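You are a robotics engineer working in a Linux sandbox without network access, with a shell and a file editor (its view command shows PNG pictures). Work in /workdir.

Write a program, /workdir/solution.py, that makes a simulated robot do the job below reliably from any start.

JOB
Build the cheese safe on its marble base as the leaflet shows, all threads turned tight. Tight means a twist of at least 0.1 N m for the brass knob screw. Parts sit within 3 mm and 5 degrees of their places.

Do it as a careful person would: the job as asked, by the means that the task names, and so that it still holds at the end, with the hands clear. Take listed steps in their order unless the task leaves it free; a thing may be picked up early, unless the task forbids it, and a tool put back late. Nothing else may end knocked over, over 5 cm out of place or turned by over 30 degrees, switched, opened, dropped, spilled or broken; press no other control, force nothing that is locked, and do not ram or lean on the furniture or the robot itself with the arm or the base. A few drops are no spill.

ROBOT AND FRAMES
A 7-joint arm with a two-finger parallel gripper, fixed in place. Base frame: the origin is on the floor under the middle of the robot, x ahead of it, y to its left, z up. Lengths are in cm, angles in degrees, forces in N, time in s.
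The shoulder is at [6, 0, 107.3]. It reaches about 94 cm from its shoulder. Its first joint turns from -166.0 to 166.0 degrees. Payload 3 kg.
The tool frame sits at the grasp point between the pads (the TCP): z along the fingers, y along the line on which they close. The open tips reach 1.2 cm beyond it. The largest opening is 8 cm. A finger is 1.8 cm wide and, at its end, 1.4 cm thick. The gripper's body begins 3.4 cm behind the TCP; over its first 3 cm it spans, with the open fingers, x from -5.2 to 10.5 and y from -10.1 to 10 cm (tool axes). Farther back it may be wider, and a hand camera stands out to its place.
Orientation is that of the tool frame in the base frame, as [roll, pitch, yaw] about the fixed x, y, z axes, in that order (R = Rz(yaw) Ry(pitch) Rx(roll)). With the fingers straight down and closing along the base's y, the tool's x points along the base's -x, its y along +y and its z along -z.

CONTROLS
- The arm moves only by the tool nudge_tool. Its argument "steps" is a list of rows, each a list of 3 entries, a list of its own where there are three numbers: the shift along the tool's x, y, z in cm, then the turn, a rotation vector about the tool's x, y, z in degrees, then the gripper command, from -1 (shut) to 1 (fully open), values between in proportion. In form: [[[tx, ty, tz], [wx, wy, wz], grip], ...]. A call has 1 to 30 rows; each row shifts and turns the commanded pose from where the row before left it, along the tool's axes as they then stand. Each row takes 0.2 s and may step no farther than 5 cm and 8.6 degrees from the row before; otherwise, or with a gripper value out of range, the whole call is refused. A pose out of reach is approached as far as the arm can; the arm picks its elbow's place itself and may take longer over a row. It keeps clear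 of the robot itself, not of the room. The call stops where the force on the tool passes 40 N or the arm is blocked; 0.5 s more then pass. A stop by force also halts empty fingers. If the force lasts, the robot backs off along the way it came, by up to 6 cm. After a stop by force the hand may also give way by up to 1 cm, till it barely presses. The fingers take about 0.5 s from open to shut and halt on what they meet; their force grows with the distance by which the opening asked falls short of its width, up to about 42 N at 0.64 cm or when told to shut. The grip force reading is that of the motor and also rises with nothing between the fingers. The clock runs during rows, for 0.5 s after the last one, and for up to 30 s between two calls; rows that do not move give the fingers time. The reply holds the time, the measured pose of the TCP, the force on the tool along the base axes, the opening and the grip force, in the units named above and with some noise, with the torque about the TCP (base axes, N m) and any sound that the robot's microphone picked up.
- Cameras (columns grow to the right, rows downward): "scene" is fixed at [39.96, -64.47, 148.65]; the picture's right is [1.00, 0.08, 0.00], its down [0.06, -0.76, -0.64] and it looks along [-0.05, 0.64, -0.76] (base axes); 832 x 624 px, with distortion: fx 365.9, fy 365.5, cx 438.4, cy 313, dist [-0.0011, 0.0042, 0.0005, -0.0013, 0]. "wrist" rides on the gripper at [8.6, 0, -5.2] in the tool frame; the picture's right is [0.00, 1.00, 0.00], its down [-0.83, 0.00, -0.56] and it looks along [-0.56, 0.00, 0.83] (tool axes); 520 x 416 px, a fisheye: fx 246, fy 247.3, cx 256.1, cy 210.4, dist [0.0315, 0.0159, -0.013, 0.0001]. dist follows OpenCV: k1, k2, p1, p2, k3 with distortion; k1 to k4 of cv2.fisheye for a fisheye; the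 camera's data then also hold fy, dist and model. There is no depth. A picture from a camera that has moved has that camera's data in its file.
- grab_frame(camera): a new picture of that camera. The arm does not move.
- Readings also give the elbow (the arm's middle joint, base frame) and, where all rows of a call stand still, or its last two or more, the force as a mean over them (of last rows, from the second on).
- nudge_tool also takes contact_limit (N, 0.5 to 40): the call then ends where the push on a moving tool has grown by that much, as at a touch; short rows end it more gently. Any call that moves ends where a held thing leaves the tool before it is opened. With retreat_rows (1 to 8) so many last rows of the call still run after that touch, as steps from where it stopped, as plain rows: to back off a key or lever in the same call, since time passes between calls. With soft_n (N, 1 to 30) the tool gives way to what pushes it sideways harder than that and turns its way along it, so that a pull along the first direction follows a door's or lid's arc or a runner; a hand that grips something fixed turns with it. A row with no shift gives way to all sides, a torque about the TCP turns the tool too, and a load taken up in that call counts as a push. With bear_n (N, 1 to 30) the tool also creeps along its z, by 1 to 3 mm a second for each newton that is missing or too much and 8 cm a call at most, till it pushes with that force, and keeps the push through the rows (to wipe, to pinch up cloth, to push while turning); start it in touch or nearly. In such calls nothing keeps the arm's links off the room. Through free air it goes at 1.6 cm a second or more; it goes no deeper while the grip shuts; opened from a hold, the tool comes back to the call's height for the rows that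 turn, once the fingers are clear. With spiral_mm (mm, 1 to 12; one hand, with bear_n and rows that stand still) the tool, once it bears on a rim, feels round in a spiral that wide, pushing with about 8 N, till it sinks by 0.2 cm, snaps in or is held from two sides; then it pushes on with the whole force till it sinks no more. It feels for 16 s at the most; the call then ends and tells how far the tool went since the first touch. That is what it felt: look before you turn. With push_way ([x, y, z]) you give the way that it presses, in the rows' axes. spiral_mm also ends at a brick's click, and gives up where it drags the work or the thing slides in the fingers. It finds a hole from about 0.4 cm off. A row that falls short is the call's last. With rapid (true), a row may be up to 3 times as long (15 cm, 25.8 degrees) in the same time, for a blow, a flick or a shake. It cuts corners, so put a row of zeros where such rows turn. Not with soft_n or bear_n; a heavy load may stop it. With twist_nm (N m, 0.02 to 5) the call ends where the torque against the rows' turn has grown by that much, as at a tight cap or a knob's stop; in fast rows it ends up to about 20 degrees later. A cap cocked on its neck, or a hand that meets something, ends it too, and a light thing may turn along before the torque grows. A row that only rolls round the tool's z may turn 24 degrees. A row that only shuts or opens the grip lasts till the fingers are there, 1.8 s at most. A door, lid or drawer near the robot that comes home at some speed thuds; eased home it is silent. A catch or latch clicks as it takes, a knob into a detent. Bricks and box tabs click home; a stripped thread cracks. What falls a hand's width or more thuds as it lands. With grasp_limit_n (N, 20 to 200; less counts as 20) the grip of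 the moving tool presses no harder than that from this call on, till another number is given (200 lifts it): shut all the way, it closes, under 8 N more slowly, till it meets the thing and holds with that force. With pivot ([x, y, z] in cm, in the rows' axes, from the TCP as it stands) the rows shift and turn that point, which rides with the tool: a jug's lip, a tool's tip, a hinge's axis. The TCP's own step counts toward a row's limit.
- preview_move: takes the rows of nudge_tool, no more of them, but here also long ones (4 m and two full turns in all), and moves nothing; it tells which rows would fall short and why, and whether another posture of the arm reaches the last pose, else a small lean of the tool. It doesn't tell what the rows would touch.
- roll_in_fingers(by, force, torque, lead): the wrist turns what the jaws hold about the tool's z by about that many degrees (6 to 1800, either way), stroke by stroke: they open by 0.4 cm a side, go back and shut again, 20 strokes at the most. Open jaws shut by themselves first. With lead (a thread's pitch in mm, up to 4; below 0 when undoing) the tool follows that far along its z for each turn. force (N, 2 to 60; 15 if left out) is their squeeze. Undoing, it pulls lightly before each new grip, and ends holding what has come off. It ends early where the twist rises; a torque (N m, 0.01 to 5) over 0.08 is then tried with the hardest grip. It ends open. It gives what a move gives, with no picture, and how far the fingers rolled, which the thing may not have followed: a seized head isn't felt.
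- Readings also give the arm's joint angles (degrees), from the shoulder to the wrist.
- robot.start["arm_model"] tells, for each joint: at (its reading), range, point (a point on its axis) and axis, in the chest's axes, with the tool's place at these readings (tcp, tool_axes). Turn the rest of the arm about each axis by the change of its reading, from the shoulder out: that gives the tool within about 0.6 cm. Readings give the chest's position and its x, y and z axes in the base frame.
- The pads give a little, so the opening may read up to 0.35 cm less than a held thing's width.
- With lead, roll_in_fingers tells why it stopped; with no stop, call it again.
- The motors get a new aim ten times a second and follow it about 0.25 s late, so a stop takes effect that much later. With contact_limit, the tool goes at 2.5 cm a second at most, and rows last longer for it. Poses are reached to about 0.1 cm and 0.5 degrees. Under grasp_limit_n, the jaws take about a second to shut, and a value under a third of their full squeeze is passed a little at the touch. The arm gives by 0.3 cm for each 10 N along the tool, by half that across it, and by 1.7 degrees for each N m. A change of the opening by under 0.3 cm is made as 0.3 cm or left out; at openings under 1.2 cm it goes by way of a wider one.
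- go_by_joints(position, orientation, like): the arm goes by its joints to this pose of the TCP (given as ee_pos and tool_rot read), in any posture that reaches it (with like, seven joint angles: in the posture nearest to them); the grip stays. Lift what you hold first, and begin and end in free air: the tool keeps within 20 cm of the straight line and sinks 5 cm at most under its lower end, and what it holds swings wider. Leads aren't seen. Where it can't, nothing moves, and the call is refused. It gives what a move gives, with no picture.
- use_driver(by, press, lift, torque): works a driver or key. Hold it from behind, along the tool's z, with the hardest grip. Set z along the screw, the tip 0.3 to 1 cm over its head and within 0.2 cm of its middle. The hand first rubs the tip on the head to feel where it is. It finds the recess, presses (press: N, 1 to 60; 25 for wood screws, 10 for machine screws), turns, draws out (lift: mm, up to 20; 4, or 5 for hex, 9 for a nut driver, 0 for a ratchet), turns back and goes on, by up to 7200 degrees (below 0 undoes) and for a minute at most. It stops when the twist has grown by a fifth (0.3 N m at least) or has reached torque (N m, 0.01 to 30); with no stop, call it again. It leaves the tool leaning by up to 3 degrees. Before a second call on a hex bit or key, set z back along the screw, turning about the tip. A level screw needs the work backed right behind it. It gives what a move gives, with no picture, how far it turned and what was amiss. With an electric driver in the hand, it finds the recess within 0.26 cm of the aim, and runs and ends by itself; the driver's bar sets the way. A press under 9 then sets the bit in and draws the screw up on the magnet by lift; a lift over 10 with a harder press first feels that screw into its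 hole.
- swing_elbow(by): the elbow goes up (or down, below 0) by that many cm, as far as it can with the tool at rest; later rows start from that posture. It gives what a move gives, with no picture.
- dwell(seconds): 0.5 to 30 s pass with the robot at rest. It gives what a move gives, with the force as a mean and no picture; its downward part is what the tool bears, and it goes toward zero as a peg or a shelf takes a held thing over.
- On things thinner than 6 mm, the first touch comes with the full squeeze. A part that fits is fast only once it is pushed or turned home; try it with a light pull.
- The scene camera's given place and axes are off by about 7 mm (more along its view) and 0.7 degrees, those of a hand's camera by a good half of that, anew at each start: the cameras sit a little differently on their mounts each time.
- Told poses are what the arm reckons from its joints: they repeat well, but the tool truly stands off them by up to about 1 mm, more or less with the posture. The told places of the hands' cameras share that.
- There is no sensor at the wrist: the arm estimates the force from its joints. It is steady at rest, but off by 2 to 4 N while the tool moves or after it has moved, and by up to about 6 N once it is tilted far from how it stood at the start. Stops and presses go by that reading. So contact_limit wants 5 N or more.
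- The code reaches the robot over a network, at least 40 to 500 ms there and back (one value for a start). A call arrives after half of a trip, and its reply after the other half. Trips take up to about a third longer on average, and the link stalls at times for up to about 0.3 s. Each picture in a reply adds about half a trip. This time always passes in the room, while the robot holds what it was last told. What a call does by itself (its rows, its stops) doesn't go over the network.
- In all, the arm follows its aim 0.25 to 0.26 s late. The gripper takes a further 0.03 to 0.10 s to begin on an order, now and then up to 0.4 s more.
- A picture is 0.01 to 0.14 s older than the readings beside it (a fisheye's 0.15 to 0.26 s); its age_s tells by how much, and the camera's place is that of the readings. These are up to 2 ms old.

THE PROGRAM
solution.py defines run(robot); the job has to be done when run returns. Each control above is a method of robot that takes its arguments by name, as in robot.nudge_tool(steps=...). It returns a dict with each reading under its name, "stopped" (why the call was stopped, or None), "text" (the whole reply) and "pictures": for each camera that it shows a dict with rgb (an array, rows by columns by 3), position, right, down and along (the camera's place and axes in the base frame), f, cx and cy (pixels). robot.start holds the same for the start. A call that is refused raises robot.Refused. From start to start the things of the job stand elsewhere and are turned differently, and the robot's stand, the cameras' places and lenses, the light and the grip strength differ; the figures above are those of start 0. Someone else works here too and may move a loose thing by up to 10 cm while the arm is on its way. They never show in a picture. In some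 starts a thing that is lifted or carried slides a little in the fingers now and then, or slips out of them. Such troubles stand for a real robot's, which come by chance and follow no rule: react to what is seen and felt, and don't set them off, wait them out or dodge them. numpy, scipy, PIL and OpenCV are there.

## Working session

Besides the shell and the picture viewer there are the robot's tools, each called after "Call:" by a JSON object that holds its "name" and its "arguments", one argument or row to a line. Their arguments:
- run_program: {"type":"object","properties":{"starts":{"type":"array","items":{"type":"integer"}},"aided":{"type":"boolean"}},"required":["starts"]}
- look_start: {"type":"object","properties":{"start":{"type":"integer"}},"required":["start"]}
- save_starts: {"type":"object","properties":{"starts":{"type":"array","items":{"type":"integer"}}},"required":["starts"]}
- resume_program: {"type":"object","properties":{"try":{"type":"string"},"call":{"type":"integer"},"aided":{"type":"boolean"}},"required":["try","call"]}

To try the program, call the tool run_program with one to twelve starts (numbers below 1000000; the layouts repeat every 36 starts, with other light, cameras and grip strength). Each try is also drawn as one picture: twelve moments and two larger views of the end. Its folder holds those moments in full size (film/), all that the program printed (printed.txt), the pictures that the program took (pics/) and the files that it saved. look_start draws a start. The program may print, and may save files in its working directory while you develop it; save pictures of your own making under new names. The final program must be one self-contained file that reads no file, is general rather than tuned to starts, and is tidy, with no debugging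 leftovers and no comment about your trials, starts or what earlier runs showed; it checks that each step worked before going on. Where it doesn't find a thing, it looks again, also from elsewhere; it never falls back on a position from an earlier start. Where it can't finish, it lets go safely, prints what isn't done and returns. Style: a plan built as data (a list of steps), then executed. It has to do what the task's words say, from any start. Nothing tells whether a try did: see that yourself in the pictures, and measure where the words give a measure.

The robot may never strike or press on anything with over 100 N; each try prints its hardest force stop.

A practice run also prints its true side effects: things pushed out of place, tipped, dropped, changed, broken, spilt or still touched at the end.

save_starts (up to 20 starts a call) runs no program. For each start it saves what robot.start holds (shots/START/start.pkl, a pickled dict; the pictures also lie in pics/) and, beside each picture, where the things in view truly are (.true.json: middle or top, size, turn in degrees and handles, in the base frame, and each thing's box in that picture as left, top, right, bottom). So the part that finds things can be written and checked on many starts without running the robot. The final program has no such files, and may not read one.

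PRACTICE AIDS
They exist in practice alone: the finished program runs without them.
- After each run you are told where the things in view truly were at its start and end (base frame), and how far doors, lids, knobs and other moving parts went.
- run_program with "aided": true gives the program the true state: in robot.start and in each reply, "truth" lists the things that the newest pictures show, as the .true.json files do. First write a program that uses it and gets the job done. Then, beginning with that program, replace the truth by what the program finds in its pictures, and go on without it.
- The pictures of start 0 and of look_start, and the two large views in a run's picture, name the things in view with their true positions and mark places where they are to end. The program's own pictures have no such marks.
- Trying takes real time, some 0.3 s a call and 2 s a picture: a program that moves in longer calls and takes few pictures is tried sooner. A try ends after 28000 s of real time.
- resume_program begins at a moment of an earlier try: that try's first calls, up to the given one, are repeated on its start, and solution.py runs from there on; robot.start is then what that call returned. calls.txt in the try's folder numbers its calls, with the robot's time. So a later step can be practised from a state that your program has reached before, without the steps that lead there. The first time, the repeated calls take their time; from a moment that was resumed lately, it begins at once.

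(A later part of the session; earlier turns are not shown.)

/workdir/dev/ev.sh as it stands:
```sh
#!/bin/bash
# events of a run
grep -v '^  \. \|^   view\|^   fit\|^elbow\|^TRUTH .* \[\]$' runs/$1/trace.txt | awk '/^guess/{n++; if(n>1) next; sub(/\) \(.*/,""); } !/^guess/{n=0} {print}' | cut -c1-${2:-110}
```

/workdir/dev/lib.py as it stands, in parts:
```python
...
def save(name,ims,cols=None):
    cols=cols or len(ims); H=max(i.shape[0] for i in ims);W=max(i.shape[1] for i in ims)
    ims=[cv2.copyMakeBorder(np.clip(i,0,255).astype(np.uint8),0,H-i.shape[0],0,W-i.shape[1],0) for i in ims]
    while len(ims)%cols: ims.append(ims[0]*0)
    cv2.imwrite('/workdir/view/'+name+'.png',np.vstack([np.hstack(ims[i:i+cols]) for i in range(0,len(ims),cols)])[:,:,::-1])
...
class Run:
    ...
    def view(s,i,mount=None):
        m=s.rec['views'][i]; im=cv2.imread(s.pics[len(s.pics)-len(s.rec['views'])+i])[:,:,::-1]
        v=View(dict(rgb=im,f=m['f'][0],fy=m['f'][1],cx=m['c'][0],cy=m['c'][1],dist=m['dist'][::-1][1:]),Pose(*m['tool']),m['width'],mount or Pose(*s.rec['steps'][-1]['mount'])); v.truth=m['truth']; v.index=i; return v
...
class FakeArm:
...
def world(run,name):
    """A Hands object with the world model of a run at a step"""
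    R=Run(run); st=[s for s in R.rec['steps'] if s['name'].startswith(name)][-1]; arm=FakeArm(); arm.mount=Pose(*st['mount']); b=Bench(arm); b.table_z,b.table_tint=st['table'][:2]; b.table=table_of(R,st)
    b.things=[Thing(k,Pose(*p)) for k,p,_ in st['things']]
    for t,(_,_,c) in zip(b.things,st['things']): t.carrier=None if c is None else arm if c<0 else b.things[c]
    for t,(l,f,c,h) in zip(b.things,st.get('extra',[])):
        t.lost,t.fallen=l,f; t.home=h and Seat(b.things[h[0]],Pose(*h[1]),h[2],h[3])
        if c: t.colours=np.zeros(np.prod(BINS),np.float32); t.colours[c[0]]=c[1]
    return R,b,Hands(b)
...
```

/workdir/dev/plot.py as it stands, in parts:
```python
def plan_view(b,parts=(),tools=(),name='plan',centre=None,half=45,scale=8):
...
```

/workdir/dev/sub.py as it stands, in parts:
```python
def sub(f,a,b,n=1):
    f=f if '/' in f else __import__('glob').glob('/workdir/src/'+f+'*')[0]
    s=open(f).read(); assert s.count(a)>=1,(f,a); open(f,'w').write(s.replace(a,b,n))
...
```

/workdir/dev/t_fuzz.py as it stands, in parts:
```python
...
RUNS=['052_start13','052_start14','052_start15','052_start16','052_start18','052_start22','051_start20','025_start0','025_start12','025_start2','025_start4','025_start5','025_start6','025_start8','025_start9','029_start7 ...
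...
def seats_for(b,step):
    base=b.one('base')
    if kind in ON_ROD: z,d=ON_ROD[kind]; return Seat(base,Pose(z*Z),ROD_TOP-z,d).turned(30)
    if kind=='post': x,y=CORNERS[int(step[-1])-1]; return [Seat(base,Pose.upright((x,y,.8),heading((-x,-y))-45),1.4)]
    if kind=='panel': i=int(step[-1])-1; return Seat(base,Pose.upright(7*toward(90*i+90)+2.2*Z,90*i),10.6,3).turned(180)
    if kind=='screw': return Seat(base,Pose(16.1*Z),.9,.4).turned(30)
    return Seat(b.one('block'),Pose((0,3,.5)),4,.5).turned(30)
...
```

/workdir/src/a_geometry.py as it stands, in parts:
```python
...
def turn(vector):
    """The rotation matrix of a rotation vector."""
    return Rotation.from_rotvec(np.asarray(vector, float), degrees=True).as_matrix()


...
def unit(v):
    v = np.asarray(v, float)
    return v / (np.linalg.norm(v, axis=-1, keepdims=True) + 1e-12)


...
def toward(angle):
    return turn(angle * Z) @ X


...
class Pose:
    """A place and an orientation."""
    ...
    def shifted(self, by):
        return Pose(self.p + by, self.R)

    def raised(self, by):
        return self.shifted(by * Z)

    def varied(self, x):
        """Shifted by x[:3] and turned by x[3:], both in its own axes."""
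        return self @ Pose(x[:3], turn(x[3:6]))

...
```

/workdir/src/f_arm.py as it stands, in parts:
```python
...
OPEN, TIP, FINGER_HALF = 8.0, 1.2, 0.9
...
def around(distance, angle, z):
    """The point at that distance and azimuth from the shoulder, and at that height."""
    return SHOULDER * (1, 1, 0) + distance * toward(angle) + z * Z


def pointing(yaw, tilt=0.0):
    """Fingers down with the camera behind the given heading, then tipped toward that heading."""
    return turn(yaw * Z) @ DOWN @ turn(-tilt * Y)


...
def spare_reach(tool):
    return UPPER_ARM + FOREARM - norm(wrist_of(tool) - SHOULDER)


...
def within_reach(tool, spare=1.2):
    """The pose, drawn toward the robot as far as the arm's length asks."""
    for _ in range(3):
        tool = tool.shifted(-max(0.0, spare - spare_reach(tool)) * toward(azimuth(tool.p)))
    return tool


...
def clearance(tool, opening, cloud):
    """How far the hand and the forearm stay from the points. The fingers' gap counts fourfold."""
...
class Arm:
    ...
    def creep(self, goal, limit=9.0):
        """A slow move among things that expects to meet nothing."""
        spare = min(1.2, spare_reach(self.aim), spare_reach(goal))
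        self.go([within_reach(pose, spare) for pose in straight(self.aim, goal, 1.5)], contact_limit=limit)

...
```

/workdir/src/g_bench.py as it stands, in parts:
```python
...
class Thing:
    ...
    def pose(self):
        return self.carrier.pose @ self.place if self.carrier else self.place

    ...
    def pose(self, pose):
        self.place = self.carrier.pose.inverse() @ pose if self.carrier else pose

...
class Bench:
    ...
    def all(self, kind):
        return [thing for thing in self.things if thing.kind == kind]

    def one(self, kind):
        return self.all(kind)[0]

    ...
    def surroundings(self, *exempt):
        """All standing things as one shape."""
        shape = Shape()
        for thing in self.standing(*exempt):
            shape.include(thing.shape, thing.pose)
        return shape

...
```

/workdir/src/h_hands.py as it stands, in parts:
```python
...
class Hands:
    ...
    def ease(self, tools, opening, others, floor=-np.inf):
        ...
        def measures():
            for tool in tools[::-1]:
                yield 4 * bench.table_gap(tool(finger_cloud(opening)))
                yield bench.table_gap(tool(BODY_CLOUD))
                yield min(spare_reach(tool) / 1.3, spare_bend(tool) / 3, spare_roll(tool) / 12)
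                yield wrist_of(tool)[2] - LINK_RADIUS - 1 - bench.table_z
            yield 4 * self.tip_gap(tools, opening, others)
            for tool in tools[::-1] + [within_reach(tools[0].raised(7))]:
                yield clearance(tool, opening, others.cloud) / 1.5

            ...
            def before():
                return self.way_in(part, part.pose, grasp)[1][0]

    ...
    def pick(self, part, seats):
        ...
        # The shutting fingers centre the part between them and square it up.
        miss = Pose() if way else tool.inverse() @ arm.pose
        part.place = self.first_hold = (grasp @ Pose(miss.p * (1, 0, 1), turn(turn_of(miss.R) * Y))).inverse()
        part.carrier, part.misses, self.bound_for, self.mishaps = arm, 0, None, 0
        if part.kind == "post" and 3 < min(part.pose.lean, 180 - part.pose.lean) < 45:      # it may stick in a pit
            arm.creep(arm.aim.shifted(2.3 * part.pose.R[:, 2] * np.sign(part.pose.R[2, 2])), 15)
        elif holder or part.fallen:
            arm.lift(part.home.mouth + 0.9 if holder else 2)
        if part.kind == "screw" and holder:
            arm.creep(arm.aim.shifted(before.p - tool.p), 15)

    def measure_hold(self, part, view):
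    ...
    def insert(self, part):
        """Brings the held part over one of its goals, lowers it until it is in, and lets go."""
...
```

View /workdir/view/t.png

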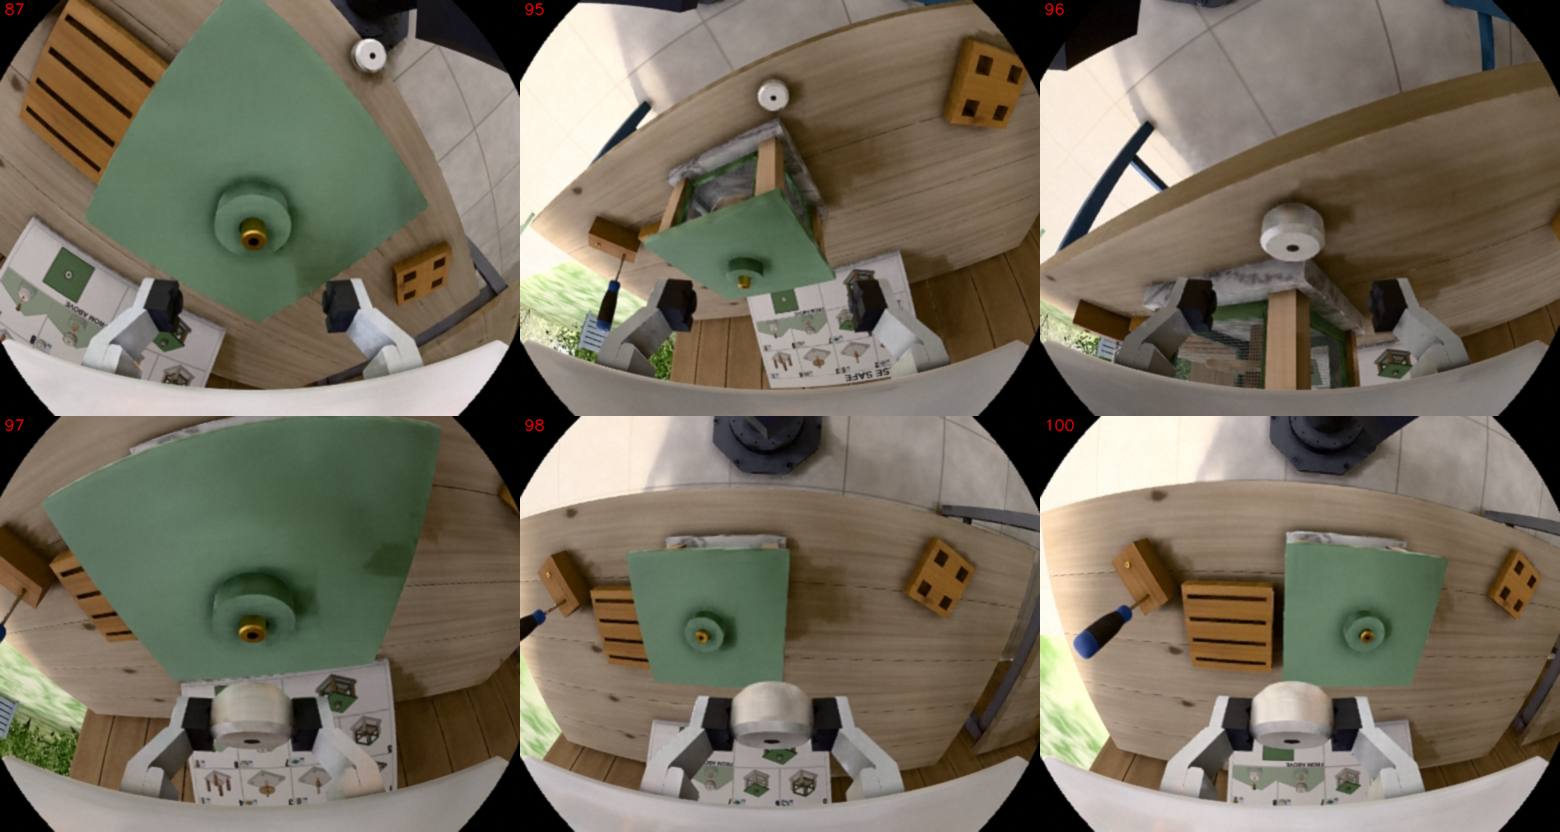

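```bash
cd /workdir; cat > /tmp/a.py <<'E'
exec(open('/workdir/dev/drops.py').read())
R,b,h=world('066_start63','put on the knob#17')
k=b.one('knob'); k.carrier=None; k.place=Pose([22.22,33.95,74.03])
o=b.surroundings(k)
tool=Pose([22.23,34.0,75.57],Rotation.from_euler('xyz',[-179.7,15.1,-159.7],degrees=True).as_matrix())
bef=tool.varied([0,0,-4.5,0,0,0])
print([round(clearance(tool.raised(z),3.3,o.cloud),2) for z in range(0,16)])
print([round(clearance(bef.raised(z),3.3,o.cloud),2) for z in range(0,16)])
import time; t=time.time()
for i in range(50): clearance(tool,3.3,o.cloud)
print((time.time()-t)/50,len(o.cloud))
E
python3 /tmp/a.py; dev/ev.sh 066_start59 150 | awk '/slide in panel 4/{f=1} f' | head -40
```

```text
[np.float64(0.93), np.float64(0.72), np.float64(0.46), np.float64(0.2), np.float64(-0.06), np.float64(-0.01), np.float64(-0.21), np.float64(0.76), np.float64(1.72), np.float64(2.44), np.float64(3.01), np.float64(3.76), np.float64(4.61), np.float64(5.51), np.float64(6.44), np.float64(7.39)]
[np.float64(0.98), np.float64(0.96), np.float64(0.89), np.float64(1.49), np.float64(2.38), np.float64(3.33), np.float64(4.14), np.float64(4.79), np.float64(5.54), np.float64(6.37), np.float64(7.23), np.float64(8.13), np.float64(9.05), np.float64(9.98), np.float64(10.93), np.float64(11.89)]
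0.0030235719680786134 4598
STEP slide in panel 4 call 304 cpu 120
grasp panel yaw 180.0 tilt 0.0 (0.98, 0.0, 0.0) [0.  0.  9.8] to base 0.0
width panel 0.53
TROUBLE slide in panel 4 it slipped out of the fingers
SNAP slide in panel 4#16 call 317
TRACE panel [50.  63.4 74.3]
TRUTH panel [([54.7, 66.8, 74.3], -51.0, 90)]
guess panel (0.36, 0.79) 527 [54.71 66.86 74.35] 89.78 (0.77, 0.79, 0.19
TRUTH panel [([54.7, 66.8, 74.3], -51.0, 90)]
make way base [-6.6 -6.6  0. ] 0.57 -0.7
slide base [-6.6 -6.6  0. ] 0.99 0.0
MOVED base [41.1 56.9 82.1] -> [36.2 52.  82.1] calls 343 344
MOVED base [36.2 52.  82.1] -> [34.9 50.7 82.1] calls 344 345
guess panel (0.2, 0.7) 264 [54.71 66.85 74.28] 89.99 (0.7, 0.22, 0.7, 0.69
TRUTH panel [([54.7, 66.8, 74.3], -51.0, 90)]
TROUBLE slide in panel 4 the hand cannot get at the panel
SNAP slide in panel 4#17 call 358
TRACE panel [58.53 70.01 74.3 ]
TRUTH panel [([54.7, 66.8, 74.3], -51.0, 90)]
guess panel (0.31, 0.78) 501 [54.72 66.86 74.29] 89.71 (0.77, 0.78, 0.78
TRUTH panel [([54.7, 66.8, 74.3], -51.0, 90)]
TROUBLE slide in panel 4 the hand cannot get at the panel
SNAP slide in panel 4#18 call 379
TRACE panel [58.53 70.02 74.3 ]
TRUTH panel [([54.7, 66.8, 74.3], -51.0, 90)]
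guess panel (0.32, 0.81) 501 [54.71 66.87 74.32] 90.32 (0.79, 0.79, 0.81
TRUTH panel [([54.7, 66.8, 74.3], -51.0, 90)]
TROUBLE slide in panel 4 the hand cannot get at the panel
SNAP slide in panel 4#19 call 400
TRACE panel [58.53 69.99 74.3 ]
TRUTH panel [([54.7, 66.8, 74.3], -51.0, 90)]
guess panel (0.32, 0.8) 487 [54.71 66.86 74.29] 89.96 (0.8, 0.8, 0.19
TRUTH panel [([54.7, 66.8, 74.3], -51.0, 90)]
TROUBLE slide in panel 4 the hand cannot get at the panel
SNAP slide in panel 4#20 call 421
TRACE panel [58.52 70.02 74.3 ]
TRUTH panel [([54.7, 66.8, 74.3], -51.0, 90)]
guess panel (0.32, 0.79) 487 [54.71 66.88 74.3 ] 90.15 (0.79, 0.79, 0.79
TRUTH panel [([54.7, 66.8, 74.3], -51.0, 90)]
TROUBLE slide in panel 4 the hand cannot get at the panel
```

```bash
cd /workdir; cat dev/plot.py; cat dev/t_fuzz.py; cat > /tmp/a.py <<'E'
exec(open('/workdir/dev/drops.py').read())
exec(open('/workdir/dev/plot.py').read())
R,b,h=world('066_start59','slide in panel 4#17')
for t in b.things: print(t.kind,t.pose.p,round(t.pose.yaw),round(t.pose.lean),t.lost,t.fallen)
print(b.table.p,b.table.yaw)
E
python3 /tmp/a.py
```

```text
def plan_view(b,parts=(),tools=(),name='plan',centre=None,half=45,scale=8):
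    rel=Relief(b.scene(*parts),0); c=np.array(centre if centre is not None else parts[0].pose.p[:2])[:2]
    g=np.arange(-half,half,1/scale); P=np.stack(np.meshgrid(c[0]+g,c[1]-g),-1)
    H=rel.at(P); im=cv2.applyColorMap((np.clip((H-b.table_z+2)/16,0,1)**.6*255).astype(np.uint8),cv2.COLORMAP_VIRIDIS)[:,:,::-1].copy(); im[H<10]=0
    px=lambda p:(int((p[0]-c[0]+half)*scale),int((c[1]-p[1]+half)*scale))
    cv2.circle(im,px(SHOULDER),int(80*scale),(255,255,255),1); cv2.circle(im,px(SHOULDER),int(30*scale),(255,255,255),1)
    for p in parts:
        for q in p.pose(p.shape.cloud): cv2.circle(im,px(q),1,(255,0,0),-1)
    for t,o in tools:
        for q in t(hand_cloud(o)): cv2.circle(im,px(q),1,(255,255,255),-1)
    return im,px
"""t_fuzz.py kind n seed: random lying states -> can the planner get the part in?"""
exec(open('/workdir/dev/lib.py').read()); exec(open('/workdir/dev/plot.py').read())
import time
kind,n,seed=sys.argv[1],int(sys.argv[2]),int(sys.argv[3]); rng=np.random.default_rng(seed)
RUNS=['052_start13','052_start14','052_start15','052_start16','052_start18','052_start22','051_start20','025_start0','025_start12','025_start2','025_start4','025_start5','025_start6','025_start8','025_start9','029_start7','029_start10','029_start28','029_start29','028_start11']
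STEP={'sleeve':['slide the sleeve'],'post':['set post 1','set post 2','set post 3','set post 4'],'panel':['slide in panel %d'%i for i in (1,2,3,4)],'knob':['put on the knob'],'screw':['run the screw'],'driver':['tighten'],'shelf':['slide the shelf']}[kind]
def _slide(self,holder,shift,*a): holder.pose=holder.pose.shifted(shift); log.append('%s%.0f'%(holder.kind,norm(shift)))
Hands.slide=_slide
W={}; fails=[]; ok=0; npush=[]
def seats_for(b,step):
    base=b.one('base')
    if kind in ON_ROD: z,d=ON_ROD[kind]; return Seat(base,Pose(z*Z),ROD_TOP-z,d).turned(30)
    if kind=='post': x,y=CORNERS[int(step[-1])-1]; return [Seat(base,Pose.upright((x,y,.8),heading((-x,-y))-45),1.4)]
    if kind=='panel': i=int(step[-1])-1; return Seat(base,Pose.upright(7*toward(90*i+90)+2.2*Z,90*i),10.6,3).turned(180)
    if kind=='screw': return Seat(base,Pose(16.1*Z),.9,.4).turned(30)
    return Seat(b.one('block'),Pose((0,3,.5)),4,.5).turned(30)
while ok+len(fails)<n:
    run,step=rng.choice(RUNS),rng.choice(STEP)
    try: R,b,h=world(run,step)
    except IndexError: continue
    c=[p for p in b.all(kind) if p.carrier is not b.one('base') and not p.lost]
    if not c or any(t.carrier is b.arm for t in b.things): continue
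    p=min(c,key=lambda p:norm(p.pose.p-SHOULDER)); a,z=p.pose.p,b.one('base').pose.p
    if p.carrier: p.home=Seat(p.carrier,p.place,HOLDER_HIGH[p.carrier.kind]-p.place.p[2])
    p.hand_to(None); p.fallen=True; rel=Relief(b.scene(p),0)
    for k in range(300):
        at=a+rng.uniform(0,1)*(z-a)+rng.normal(size=3)*6
        Rm=turn(rng.uniform(0,360)*Z)@(turn(90*X) if kind!='shelf' and not(kind=='knob' and rng.random()<.6) else turn(180*X*rng.integers(2)))@turn((0 if kind=='panel' else 90*rng.integers(4))*Z)
        if kind=='screw': Rm=turn(rng.uniform(0,360)*Z)@(turn(77*X) if rng.random()<.75 else UPSIDE_DOWN)
        pose=Pose(at-Rm@p.shape.middle,Rm); H=rel.at(pose(p.shape.cloud)); lvl=H.max()
        if (lvl<78.6 or kind in('screw','knob') and lvl<88) and lvl>70 and rel.widened(-1).at(at)>lvl-.1 and ('-w' not in sys.argv or rel.widened(1.6).at(at)>lvl+1): break
    else: continue
    p.pose=pose.raised(lvl-pose(p.shape.cloud)[:,2].min()); first=p.pose; seats=seats_for(b,step); log=[]; t=time.time(); good=False
    try:
        for k in range(9):
            g=h.plan(p,seats)
            if not g and kind=='screw' and h.rough_pinch(p): p.pose=Pose(next(b.free_spots(p))+.4*Z,turn(rng.uniform(0,360)*Z)@turn(77*X)); p.pose=p.pose.raised(b.table_z-p.pose(p.shape.cloud)[:,2].min()); log.append('fish'); continue
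            if not g: 
                push=h.best_push(p,seats)
                if push: p.pose=push.end; log.append('push%.0f'%norm(push.shift))
                else: h.give_room(p)
                continue
            s=h.best_seat(p,g,h.goals,b.surroundings(p))[1]; log.append('t%.0f>%s'%(tilt_of(p.pose@g),s.carrier.kind if s.carrier else 'bed' if s.place.lean>20 else 'rest'))
            if s.carrier is seats[0].carrier: good=True; break
            p.place,p.carrier,p.fallen=s.place,s.carrier,not s.carrier
            if kind=='screw' and s.place(1.45*Z)[2]>76.5: log[-1]+='%.0f'%s.place.lean; p.place=Pose(s.place(1.45*Z)-1.8*Z)
    except Trouble as e: log.append('TROUBLE')
    if not good or '-v' in sys.argv: print('ok  ' if good else 'FAIL',len(fails),run,step,first(p.shape.middle).round(1),'lean %.0f r %.0f'%(first.lean,norm((first(p.shape.middle)-SHOULDER)[:2])),log,'%.0fs'%(time.time()-t),flush=True)
    npush.append(sum(l.startswith('push') for l in log))
    if good: ok+=1
    else:
        p.carrier=None; fails.append(label(plan_view(b,[p],half=35,scale=5)[0],len(fails)))
print(kind,'ok',ok,'of',n,'pushes',np.bincount(npush))
if fails: save('fuzz_'+kind,fails[:12],min(4,len(fails)))
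base [34.906 50.689 74.002] 48 0 False False
roof [29.108 81.712 74.002] 19 0 False False
rack [59.407 47.259 74.002] 129 0 False False
panel [58.526 70.006 74.28 ] -50 90 False True
panel [40.092 46.078 76.202] -132 0 False False
panel [30.226 45.505 76.202] -42 0 False False
panel [29.656 55.373 76.202] -132 0 False False
block [68.75  29.536 74.002] -27 0 False False
screw [67.384 26.865 77.202] -27 0 False False
driver [70.115 32.208 74.502] -27 0 False False
stand [ 5.941 71.05  74.002] 54 0 False False
post [44.787 51.26  74.81 ] 138 0 False False
post [25.026 50.133 74.807] -41 0 False False
post [34.341 60.573 74.809] -132 0 False False
post [35.468 40.814 74.809] 48 0 False False
shelf [34.906 50.689 80.402] -12 0 False False
leaflet [62.284 66.355 74.002] -53 0 False False
knob [56.788 21.615 74.002] 0 0 False False
sleeve [34.906 50.689 76.202] -132 0 False False
[50.895 65.205 74.002] 135.16875463597128
```

```bash
cd /workdir; cat > /tmp/a.py <<'E'
exec(open('/workdir/dev/drops.py').read())
exec(open('/workdir/dev/plot.py').read())
R,b,h=world('066_start59','slide in panel 4#17')
p=[t for t in b.all('panel') if t.fallen][0]
im,px=plan_view(b,[p],half=45,scale=6,centre=(50,55))
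n=len(R.rec['views'])
save('t',[im,R.view(n-2).image,cv2.resize(cv2.imread(sorted(glob.glob(R.dir+'/film/*'))[-1])[:,:,::-1],(720,540))],3)
E
python3 /tmp/a.py; grep -n "leaflet\|LEAF" src/*.py | cut -c1-200
```

```text
src/c_parts.py:9:RACK_HIGH, SEAT, SHANK, LEAFLET_SLOPE = 2.6, 0.8, 1.3, 63.0
src/c_parts.py:130:def leaflet_shape():
src/c_parts.py:132:    up = turn(LEAFLET_SLOPE * X) @ Y
src/c_parts.py:136:    return shape.include(Shape().block((-21, 0, -0.2), (21, 29.7, 0)), Pose(R=turn(LEAFLET_SLOPE * X)))
src/c_parts.py:139:SHAPES = {"leaflet": leaflet_shape(), "base": base_shape(), "sleeve": sleeve_shape(), "shelf": shelf_shape(),
src/e_search.py:46:def leaflet_looks():
src/e_search.py:49:        y = z / np.tan(np.radians(LEAFLET_SLOPE))
src/e_search.py:76:    "leaflet": (360, 0.45, leaflet_looks()),
src/g_bench.py:5:CRUISE = 24.7           # the empty hand's height over the table, clear of all but the leaflet
src/g_bench.py:291:        spread = (0.5, 0.5, 1.5 * rough, 3 * (thing.kind == "leaflet"), 0, 3 * (thing.kind not in SPINLESS))
src/g_bench.py:292:        reaches = (10, 8, 6, 4, 3, 2) if rough or thing.kind == "leaflet" else (4, 3, 2, 1.5)
src/g_bench.py:312:        if not self.find(thing, chart, range(-150, 30, 4) if kind == "leaflet" else None, **options):
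src/i_job.py:38:        if set(missing) - {"leaflet"}:
```

View /workdir/view/t.png

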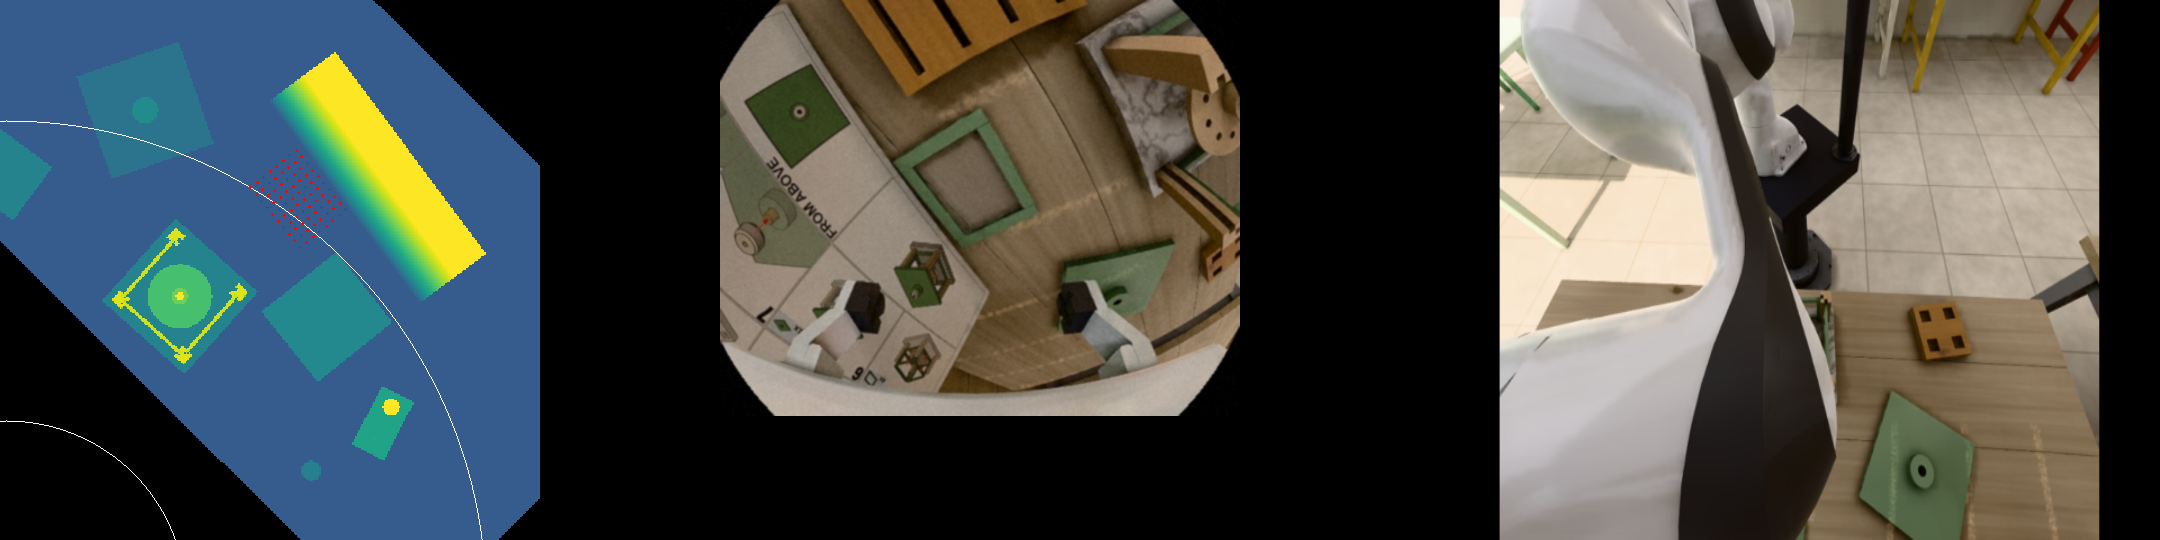

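```bash
cd /workdir; python3 - <<'E'
import sys; sys.path.insert(0,'dev')
s=open('dev/t_fuzz.py').read()
s=s.replace("STEP={","RUNS=[d.split('/')[-1] for d in sorted(glob.glob('/workdir/runs/06[156]_*'))+sorted(glob.glob('/workdir/runs/05[78]_*'))]+RUNS[:7]\nSTEP={",1)
s=s.replace("at=a+rng.uniform(0,1)*(z-a)+rng.normal(size=3)*6\n","at=a+rng.uniform(0,1)*(z-a)+rng.normal(size=3)*6\n        if kind=='panel' and rng.random()<.5: at=seats_for(b,step)[0].pose().p; at=at+unit((at-z)*(1,1,0))*rng.uniform(7,13)+rng.normal(size=3)*3\n")
s=s.replace("try: R,b,h=world(run,step)\n","try: R,b,h=world(run,step)\n")
open('dev/t_fuzz.py','w').write(s)
s=open('dev/lib.py').read()
s=s.replace("st=[s for s in R.rec['steps'] if s['name'].startswith(name)][-1]; arm=FakeArm()","st=[s for s in R.rec['steps'] if s['name'].startswith(name) and ('#' in name or '#' not in s['name'])][-1]; arm=FakeArm()")
open('dev/lib.py','w').write(s)
E
(timeout 500 python3 dev/t_fuzz.py panel 40 1 > /tmp/f1.txt 2>&1 &) ; timeout 500 python3 dev/t_fuzz.py panel 40 2 > /tmp/f2.txt 2>&1; sleep 20; cat /tmp/f1.txt /tmp/f2.txt | cut -c1-170
```

```text
FAIL 0 052_start13 slide in panel 3 [60.5 38.9 76.8] lean 90 r 67 ['TROUBLE'] 1s
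FAIL 1 061_start65 slide in panel 4 [62.  74.4 74.3] lean 90 r 93 ['base4', 'TROUBLE'] 1s
FAIL 2 052_start13 slide in panel 3 [64.1 40.7 76.8] lean 90 r 71 ['base12', 'TROUBLE'] 1s
FAIL 3 061_start36 slide in panel 4 [59.7 12.7 74.3] lean 90 r 55 ['base5', 'TROUBLE'] 1s
FAIL 4 057_start30 slide in panel 4 [56.  62.9 74.3] lean 90 r 80 ['base4', 'TROUBLE'] 1s
FAIL 5 065_start56 slide in panel 4 [52.2 70.2 74.3] lean 90 r 84 ['base8', 'TROUBLE'] 1s
FAIL 6 051_start20 slide in panel 2 [62.2 43.7 77. ] lean 90 r 71 ['block6', 'base3', 'TROUBLE'] 2s
FAIL 7 066_start60 slide in panel 4 [71.7 62.1 74.4] lean 90 r 90 ['base4', 'TROUBLE'] 1s
FAIL 8 066_start50 slide in panel 3 [59.7 48.1 74.3] lean 90 r 72 ['base5', 'TROUBLE'] 1s
FAIL 9 058_start34 slide in panel 1 [28.  55.8 74.3] lean 90 r 60 ['base3', 'TROUBLE'] 1s
panel ok 30 of 40 pushes [25 11  1  2  0  0  1]
FAIL 0 052_start13 slide in panel 4 [69.9 60.3 74.2] lean 90 r 88 ['base7', 'TROUBLE'] 1s
FAIL 1 066_start59 slide in panel 3 [57.2 45.4 76.9] lean 90 r 68 ['push1', 'push1', 'base7', 'push1', 'push1', 'push1', 'push3', 'push1', 'block3'] 18s
FAIL 2 061_start39 slide in panel 1 [36.9 67.1 74.3] lean 90 r 74 ['base4', 'TROUBLE'] 2s
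FAIL 3 057_start24 slide in panel 4 [74.7 57.5 74.4] lean 90 r 90 ['base4', 'TROUBLE'] 1s
FAIL 4 061_start47 slide in panel 4 [62.  68.8 74.3] lean 90 r 89 ['base9', 'TROUBLE'] 1s
FAIL 5 057_start27 slide in panel 2 [51.9 49.5 74.3] lean 90 r 67 ['base4', 'TROUBLE'] 3s
FAIL 6 065_start53 slide in panel 4 [57.8 59.8 74.3] lean 90 r 79 ['base3', 'TROUBLE'] 2s
FAIL 7 052_start15 slide in panel 3 [59.6 36.4 77. ] lean 90 r 65 ['base11', 'push1', 'push1', 'push1', 'push1', 'push1', 'push3', 'block6', 'push3'] 30s
FAIL 8 065_start56 slide in panel 1 [31.5 69.8 75.5] lean 90 r 74 ['base12', 'base3', 'TROUBLE'] 3s
FAIL 9 057_start24 slide in panel 1 [48.  62.7 75.6] lean 90 r 75 ['base11', 'base1', 'TROUBLE'] 2s
panel ok 30 of 40 pushes [25  8  4  1  0  0  0  2]
```

View /workdir/view/fuzz_panel.png

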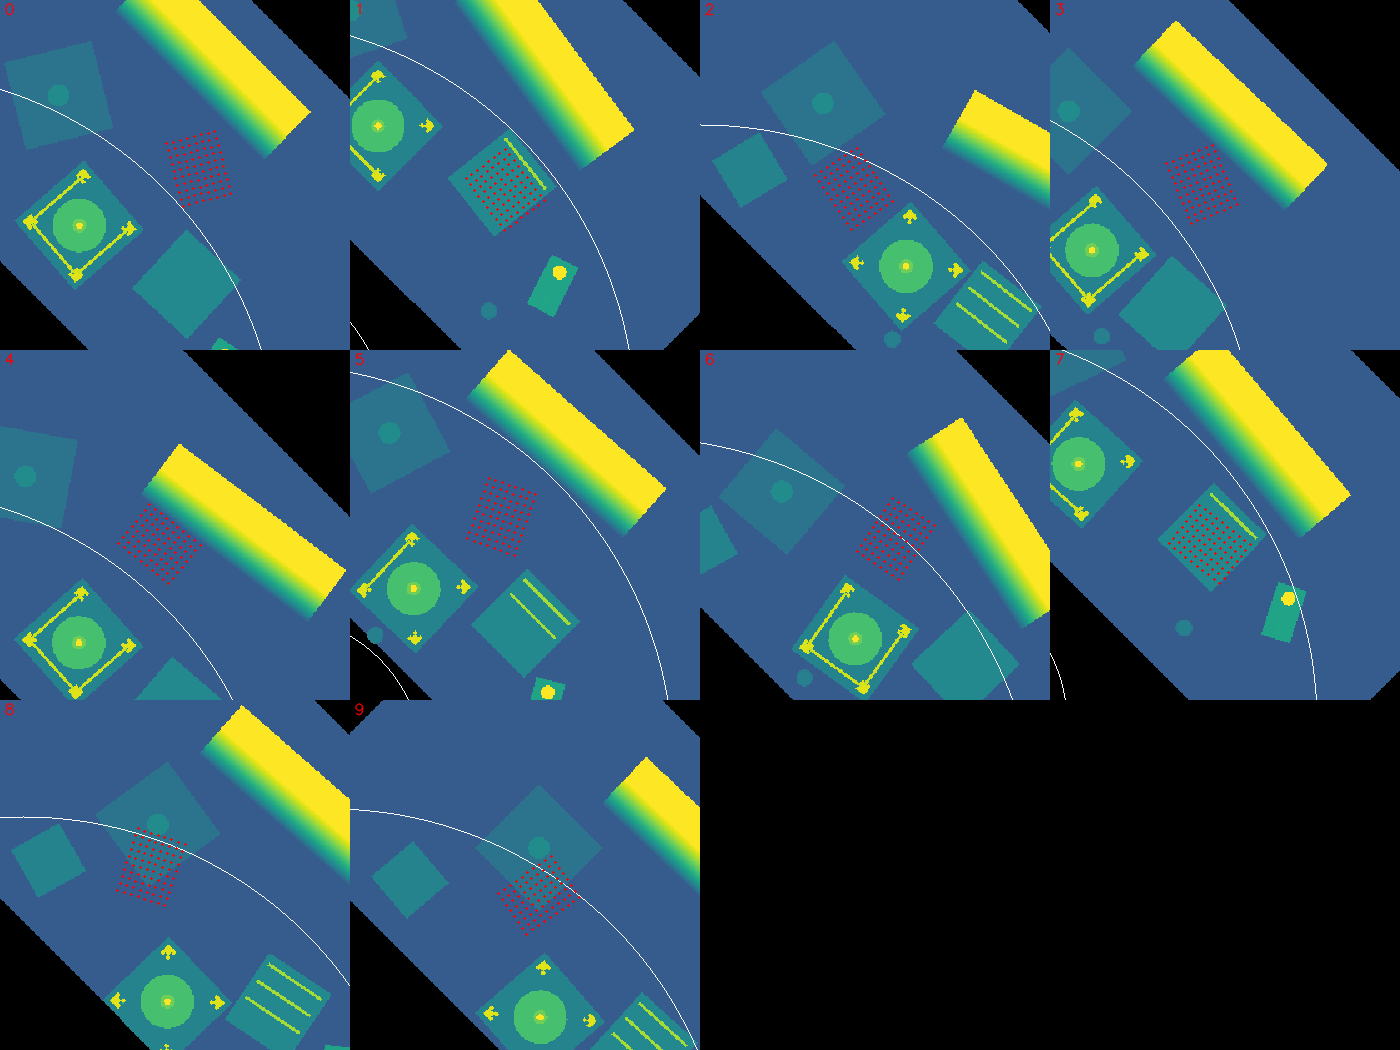

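```bash
cd /workdir; grep -h "^TRUTH panel" runs/06[1-6]_*/trace.txt runs/05[2-3]_*/trace.txt | sort -u | cut -c1-90 | head -30; for d in runs/06[156]_* runs/052_*; do echo -n "$(basename $d):$(grep -c 'TROUBLE slide in panel.*slipped' $d/trace.txt) "; done; echo; grep -n "class Relief" -A42 src/*.py | cut -d- -f3- | cut -c1-140
```

```text
TRUTH panel [([46.9, 22.0, 74.3], 51.0, 90), ([65.2, 53.8, 79.7], -34.0, 4)]
TRUTH panel [([50.3, 26.2, 74.3], 50.0, 90), ([65.2, 53.8, 79.7], -34.0, 4)]
TRUTH panel [([51.8, 24.9, 74.3], 50.0, 90), ([65.2, 53.8, 79.7], -34.0, 4)]
TRUTH panel [([54.7, 66.8, 74.3], -51.0, 90)]
TRUTH panel [([56.2, 30.1, 75.9], 57.0, 109), ([65.2, 53.8, 79.7], -34.0, 4)]
TRUTH panel [([61.9, 34.1, 81.2], -134.0, 90)]
TRUTH panel [([63.6, 32.1, 82.1], 156.0, 101)]
TRUTH panel []
061_start36:0 061_start37:0 061_start39:0 061_start40:0 061_start43:0 061_start47:0 061_start55:0 061_start65:0 065_start50:1 065_start51:0 065_start52:0 065_start53:0 065_start54:0 065_start56:0 065_start57:0 065_start58:0 066_start50:0 066_start54:0 066_start59:1 066_start60:0 066_start61:0 066_start62:0 066_start63:0 066_start64:0 052_start13:0 052_start14:0 052_start15:0 052_start16:0 052_start17:0 052_start18:0 052_start21:0 052_start22:0 
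src/b_shapes.py:116:class Relief:
    """The heights of some (shape, pose) items over a floor, as a map."""

    STEP, CORNER, SIZE = 0.25, np.array([-50, -75]), 760

    def __init__(self, items, floor):
        self.heights = np.full((self.SIZE, self.SIZE), floor, np.float32)
        for shape, pose in items:
            corners, back = self.cells(pose(shape.cloud)), pose.inverse()
            i, j = np.mgrid[tuple(slice(c.min(), c.max() + 1) for c in corners)].reshape(2, -1)
            feet = np.c_[self.CORNER + self.STEP * np.c_[i, j], np.zeros(len(i))]
            tops = 1e6 * (1 - shape.entries(back(feet.mean(0) + 1e6 * Z), back(feet), 0))
            self.heights[i, j] = np.maximum(self.heights[i, j], tops)

    def cells(self, points):
        cells = np.clip((points[..., :2] - self.CORNER) / self.STEP + 0.5, 0, self.SIZE - 1).astype(int)
        return cells[..., 0], cells[..., 1]

    def widened(self, by):
        """With everything wider by so much on each side, or narrower if it is below zero."""
        relief, size = copy(self), 2 * round(abs(by) / self.STEP) + 1
        disc = cv2.getStructuringElement(cv2.MORPH_ELLIPSE, (size, size))
        relief.heights = (cv2.dilate if by > 0 else cv2.erode)(self.heights, disc)
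        return relief

    def at(self, points):
        return self.heights[self.cells(points)]

    def gap(self, points):
        """How far a body of points is over the relief."""
        return (points[..., 2] - self.at(points)).min(-1)


def rectangle(length, width, x=0.0, y=0.0):
    return [(x + i * length / 2, y + j * width / 2) for i, j in ((1, 1), (-1, 1), (-1, -1), (1, -1))]
```

```bash
cd /workdir; cp -r src src_v3; cat dev/sub.py; python3 - <<'E'
import sys; sys.path.insert(0,'dev')
from sub import *
sub('h','''            for tool in tools[::-1] + [within_reach(tools[0].raised(7))]:''','''            for tool in tools[::-1] + [within_reach(tools[0].raised(by)) for by in (4, 8)]:''')
sub('h','''        if part.kind == "screw" and holder:
            arm.creep(arm.aim.shifted(before.p - tool.p), 15)
''','''        back = arm.aim.shifted(before.p - tool.p)
        if part.kind == "screw" and holder or self.headroom(arm.aim) < min(1.0, self.headroom(back) - 0.2):
            arm.creep(back, 15)

    def headroom(self, tool):
        """How far the hand stays from everything as it rises from a pose."""
        cloud = self.bench.surroundings().cloud
        return min(clearance(within_reach(tool.raised(by), 0.3), self.arm.width, cloud) for by in range(2, 14, 2))
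''')
E
cat > /tmp/a.py <<'E'
exec(open('/workdir/dev/drops.py').read())
for lean in (0,13,26,39,50):
    print(lean,[max([r for r in np.arange(60,110,.5) if spare_reach(Pose(around(r,0,74.2+.9*np.sin(np.radians(lean)))-TIP*R[:,2],R))>.3]) for R in [turn(-lean*toward(a+90))@pointing(180) for a in (0,35)]])
E
python3 /tmp/a.py; cat src/a_geometry.py | sed -n 1,107p
```

```text
def sub(f,a,b,n=1):
    f=f if '/' in f else __import__('glob').glob('/workdir/src/'+f+'*')[0]
    s=open(f).read(); assert s.count(a)>=1,(f,a); open(f,'w').write(s.replace(a,b,n))
def between(f,a,b,new):
    f=f if '/' in f else __import__('glob').glob('/workdir/src/'+f+'*')[0]
    s=open(f).read(); i=s.index(a); j=s.index(b,i) if b else len(s); open(f,'w').write(s[:i]+new+s[j:])
0 [np.float64(79.5), np.float64(79.5)]
13 [np.float64(83.5), np.float64(83.0)]
26 [np.float64(87.0), np.float64(85.5)]
39 [np.float64(89.0), np.float64(87.5)]
50 [np.float64(89.0), np.float64(88.5)]
"""Builds the cheese safe on its marble base.

Parts are found in the wrist camera's pictures and measured by fitting their edges. The camera's
mount is calibrated on the base first. Lengths are in cm, angles in degrees, forces in N.
"""
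from copy import copy
from functools import cache
from heapq import heappop, heappush
from itertools import count as counter, islice, product
from operator import itemgetter
from typing import NamedTuple

import cv2
import numpy as np
from scipy import ndimage
from scipy.optimize import least_squares
from scipy.spatial import cKDTree
from scipy.spatial.transform import Rotation

# ---------------------------------------------------------------------------------- geometry

X, Y, Z = np.eye(3)
by_first = itemgetter(0)


def turn(vector):
    """The rotation matrix of a rotation vector."""
    return Rotation.from_rotvec(np.asarray(vector, float), degrees=True).as_matrix()


def turn_of(matrix):
    """The rotation vector of a rotation matrix."""
    return Rotation.from_matrix(matrix).as_rotvec(degrees=True)


def unit(v):
    v = np.asarray(v, float)
    return v / (np.linalg.norm(v, axis=-1, keepdims=True) + 1e-12)


def norm(v):
    return float(np.linalg.norm(v))


def wrap(angle, period=360.0):
    return (angle + period / 2) % period - period / 2


def heading(v):
    return float(np.degrees(np.arctan2(v[1], v[0])))


def toward(angle):
    return turn(angle * Z) @ X


def angle_between(a, b):
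    return float(np.degrees(np.arctan2(norm(np.cross(a, b)), np.dot(a, b))))


def swing(a, b):
    """The smallest rotation that takes direction a to direction b."""
    return turn(unit(np.cross(a, b)) * angle_between(a, b))


class Pose:
    """A place and an orientation."""

    def __init__(self, p=(0, 0, 0), R=None):
        self.p = np.array(p, float)
        self.R = np.eye(3) if R is None else np.array(R, float)

    @staticmethod
    def upright(p, yaw=0.0):
        return Pose(p, turn(yaw * Z))

    def __matmul__(self, other):
        return Pose(self.p + self.R @ other.p, self.R @ other.R)

    def __call__(self, points):
        return np.asarray(points, float) @ self.R.T + self.p

    def inverse(self):
        return Pose(-self.R.T @ self.p, self.R.T)

    def shifted(self, by):
        return Pose(self.p + by, self.R)

    def raised(self, by):
        return self.shifted(by * Z)

    def varied(self, x):
        """Shifted by x[:3] and turned by x[3:], both in its own axes."""
        return self @ Pose(x[:3], turn(x[3:6]))

    def gap(self, other):
        """The distance and the angle to another pose."""
        return norm(self.p - other.p), norm(turn_of(self.R.T @ other.R))

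    @property
    def yaw(self):
        return heading(self.R[:, 0])

    @property
    def lean(self):
        return angle_between(self.R[:, 2], Z)
```

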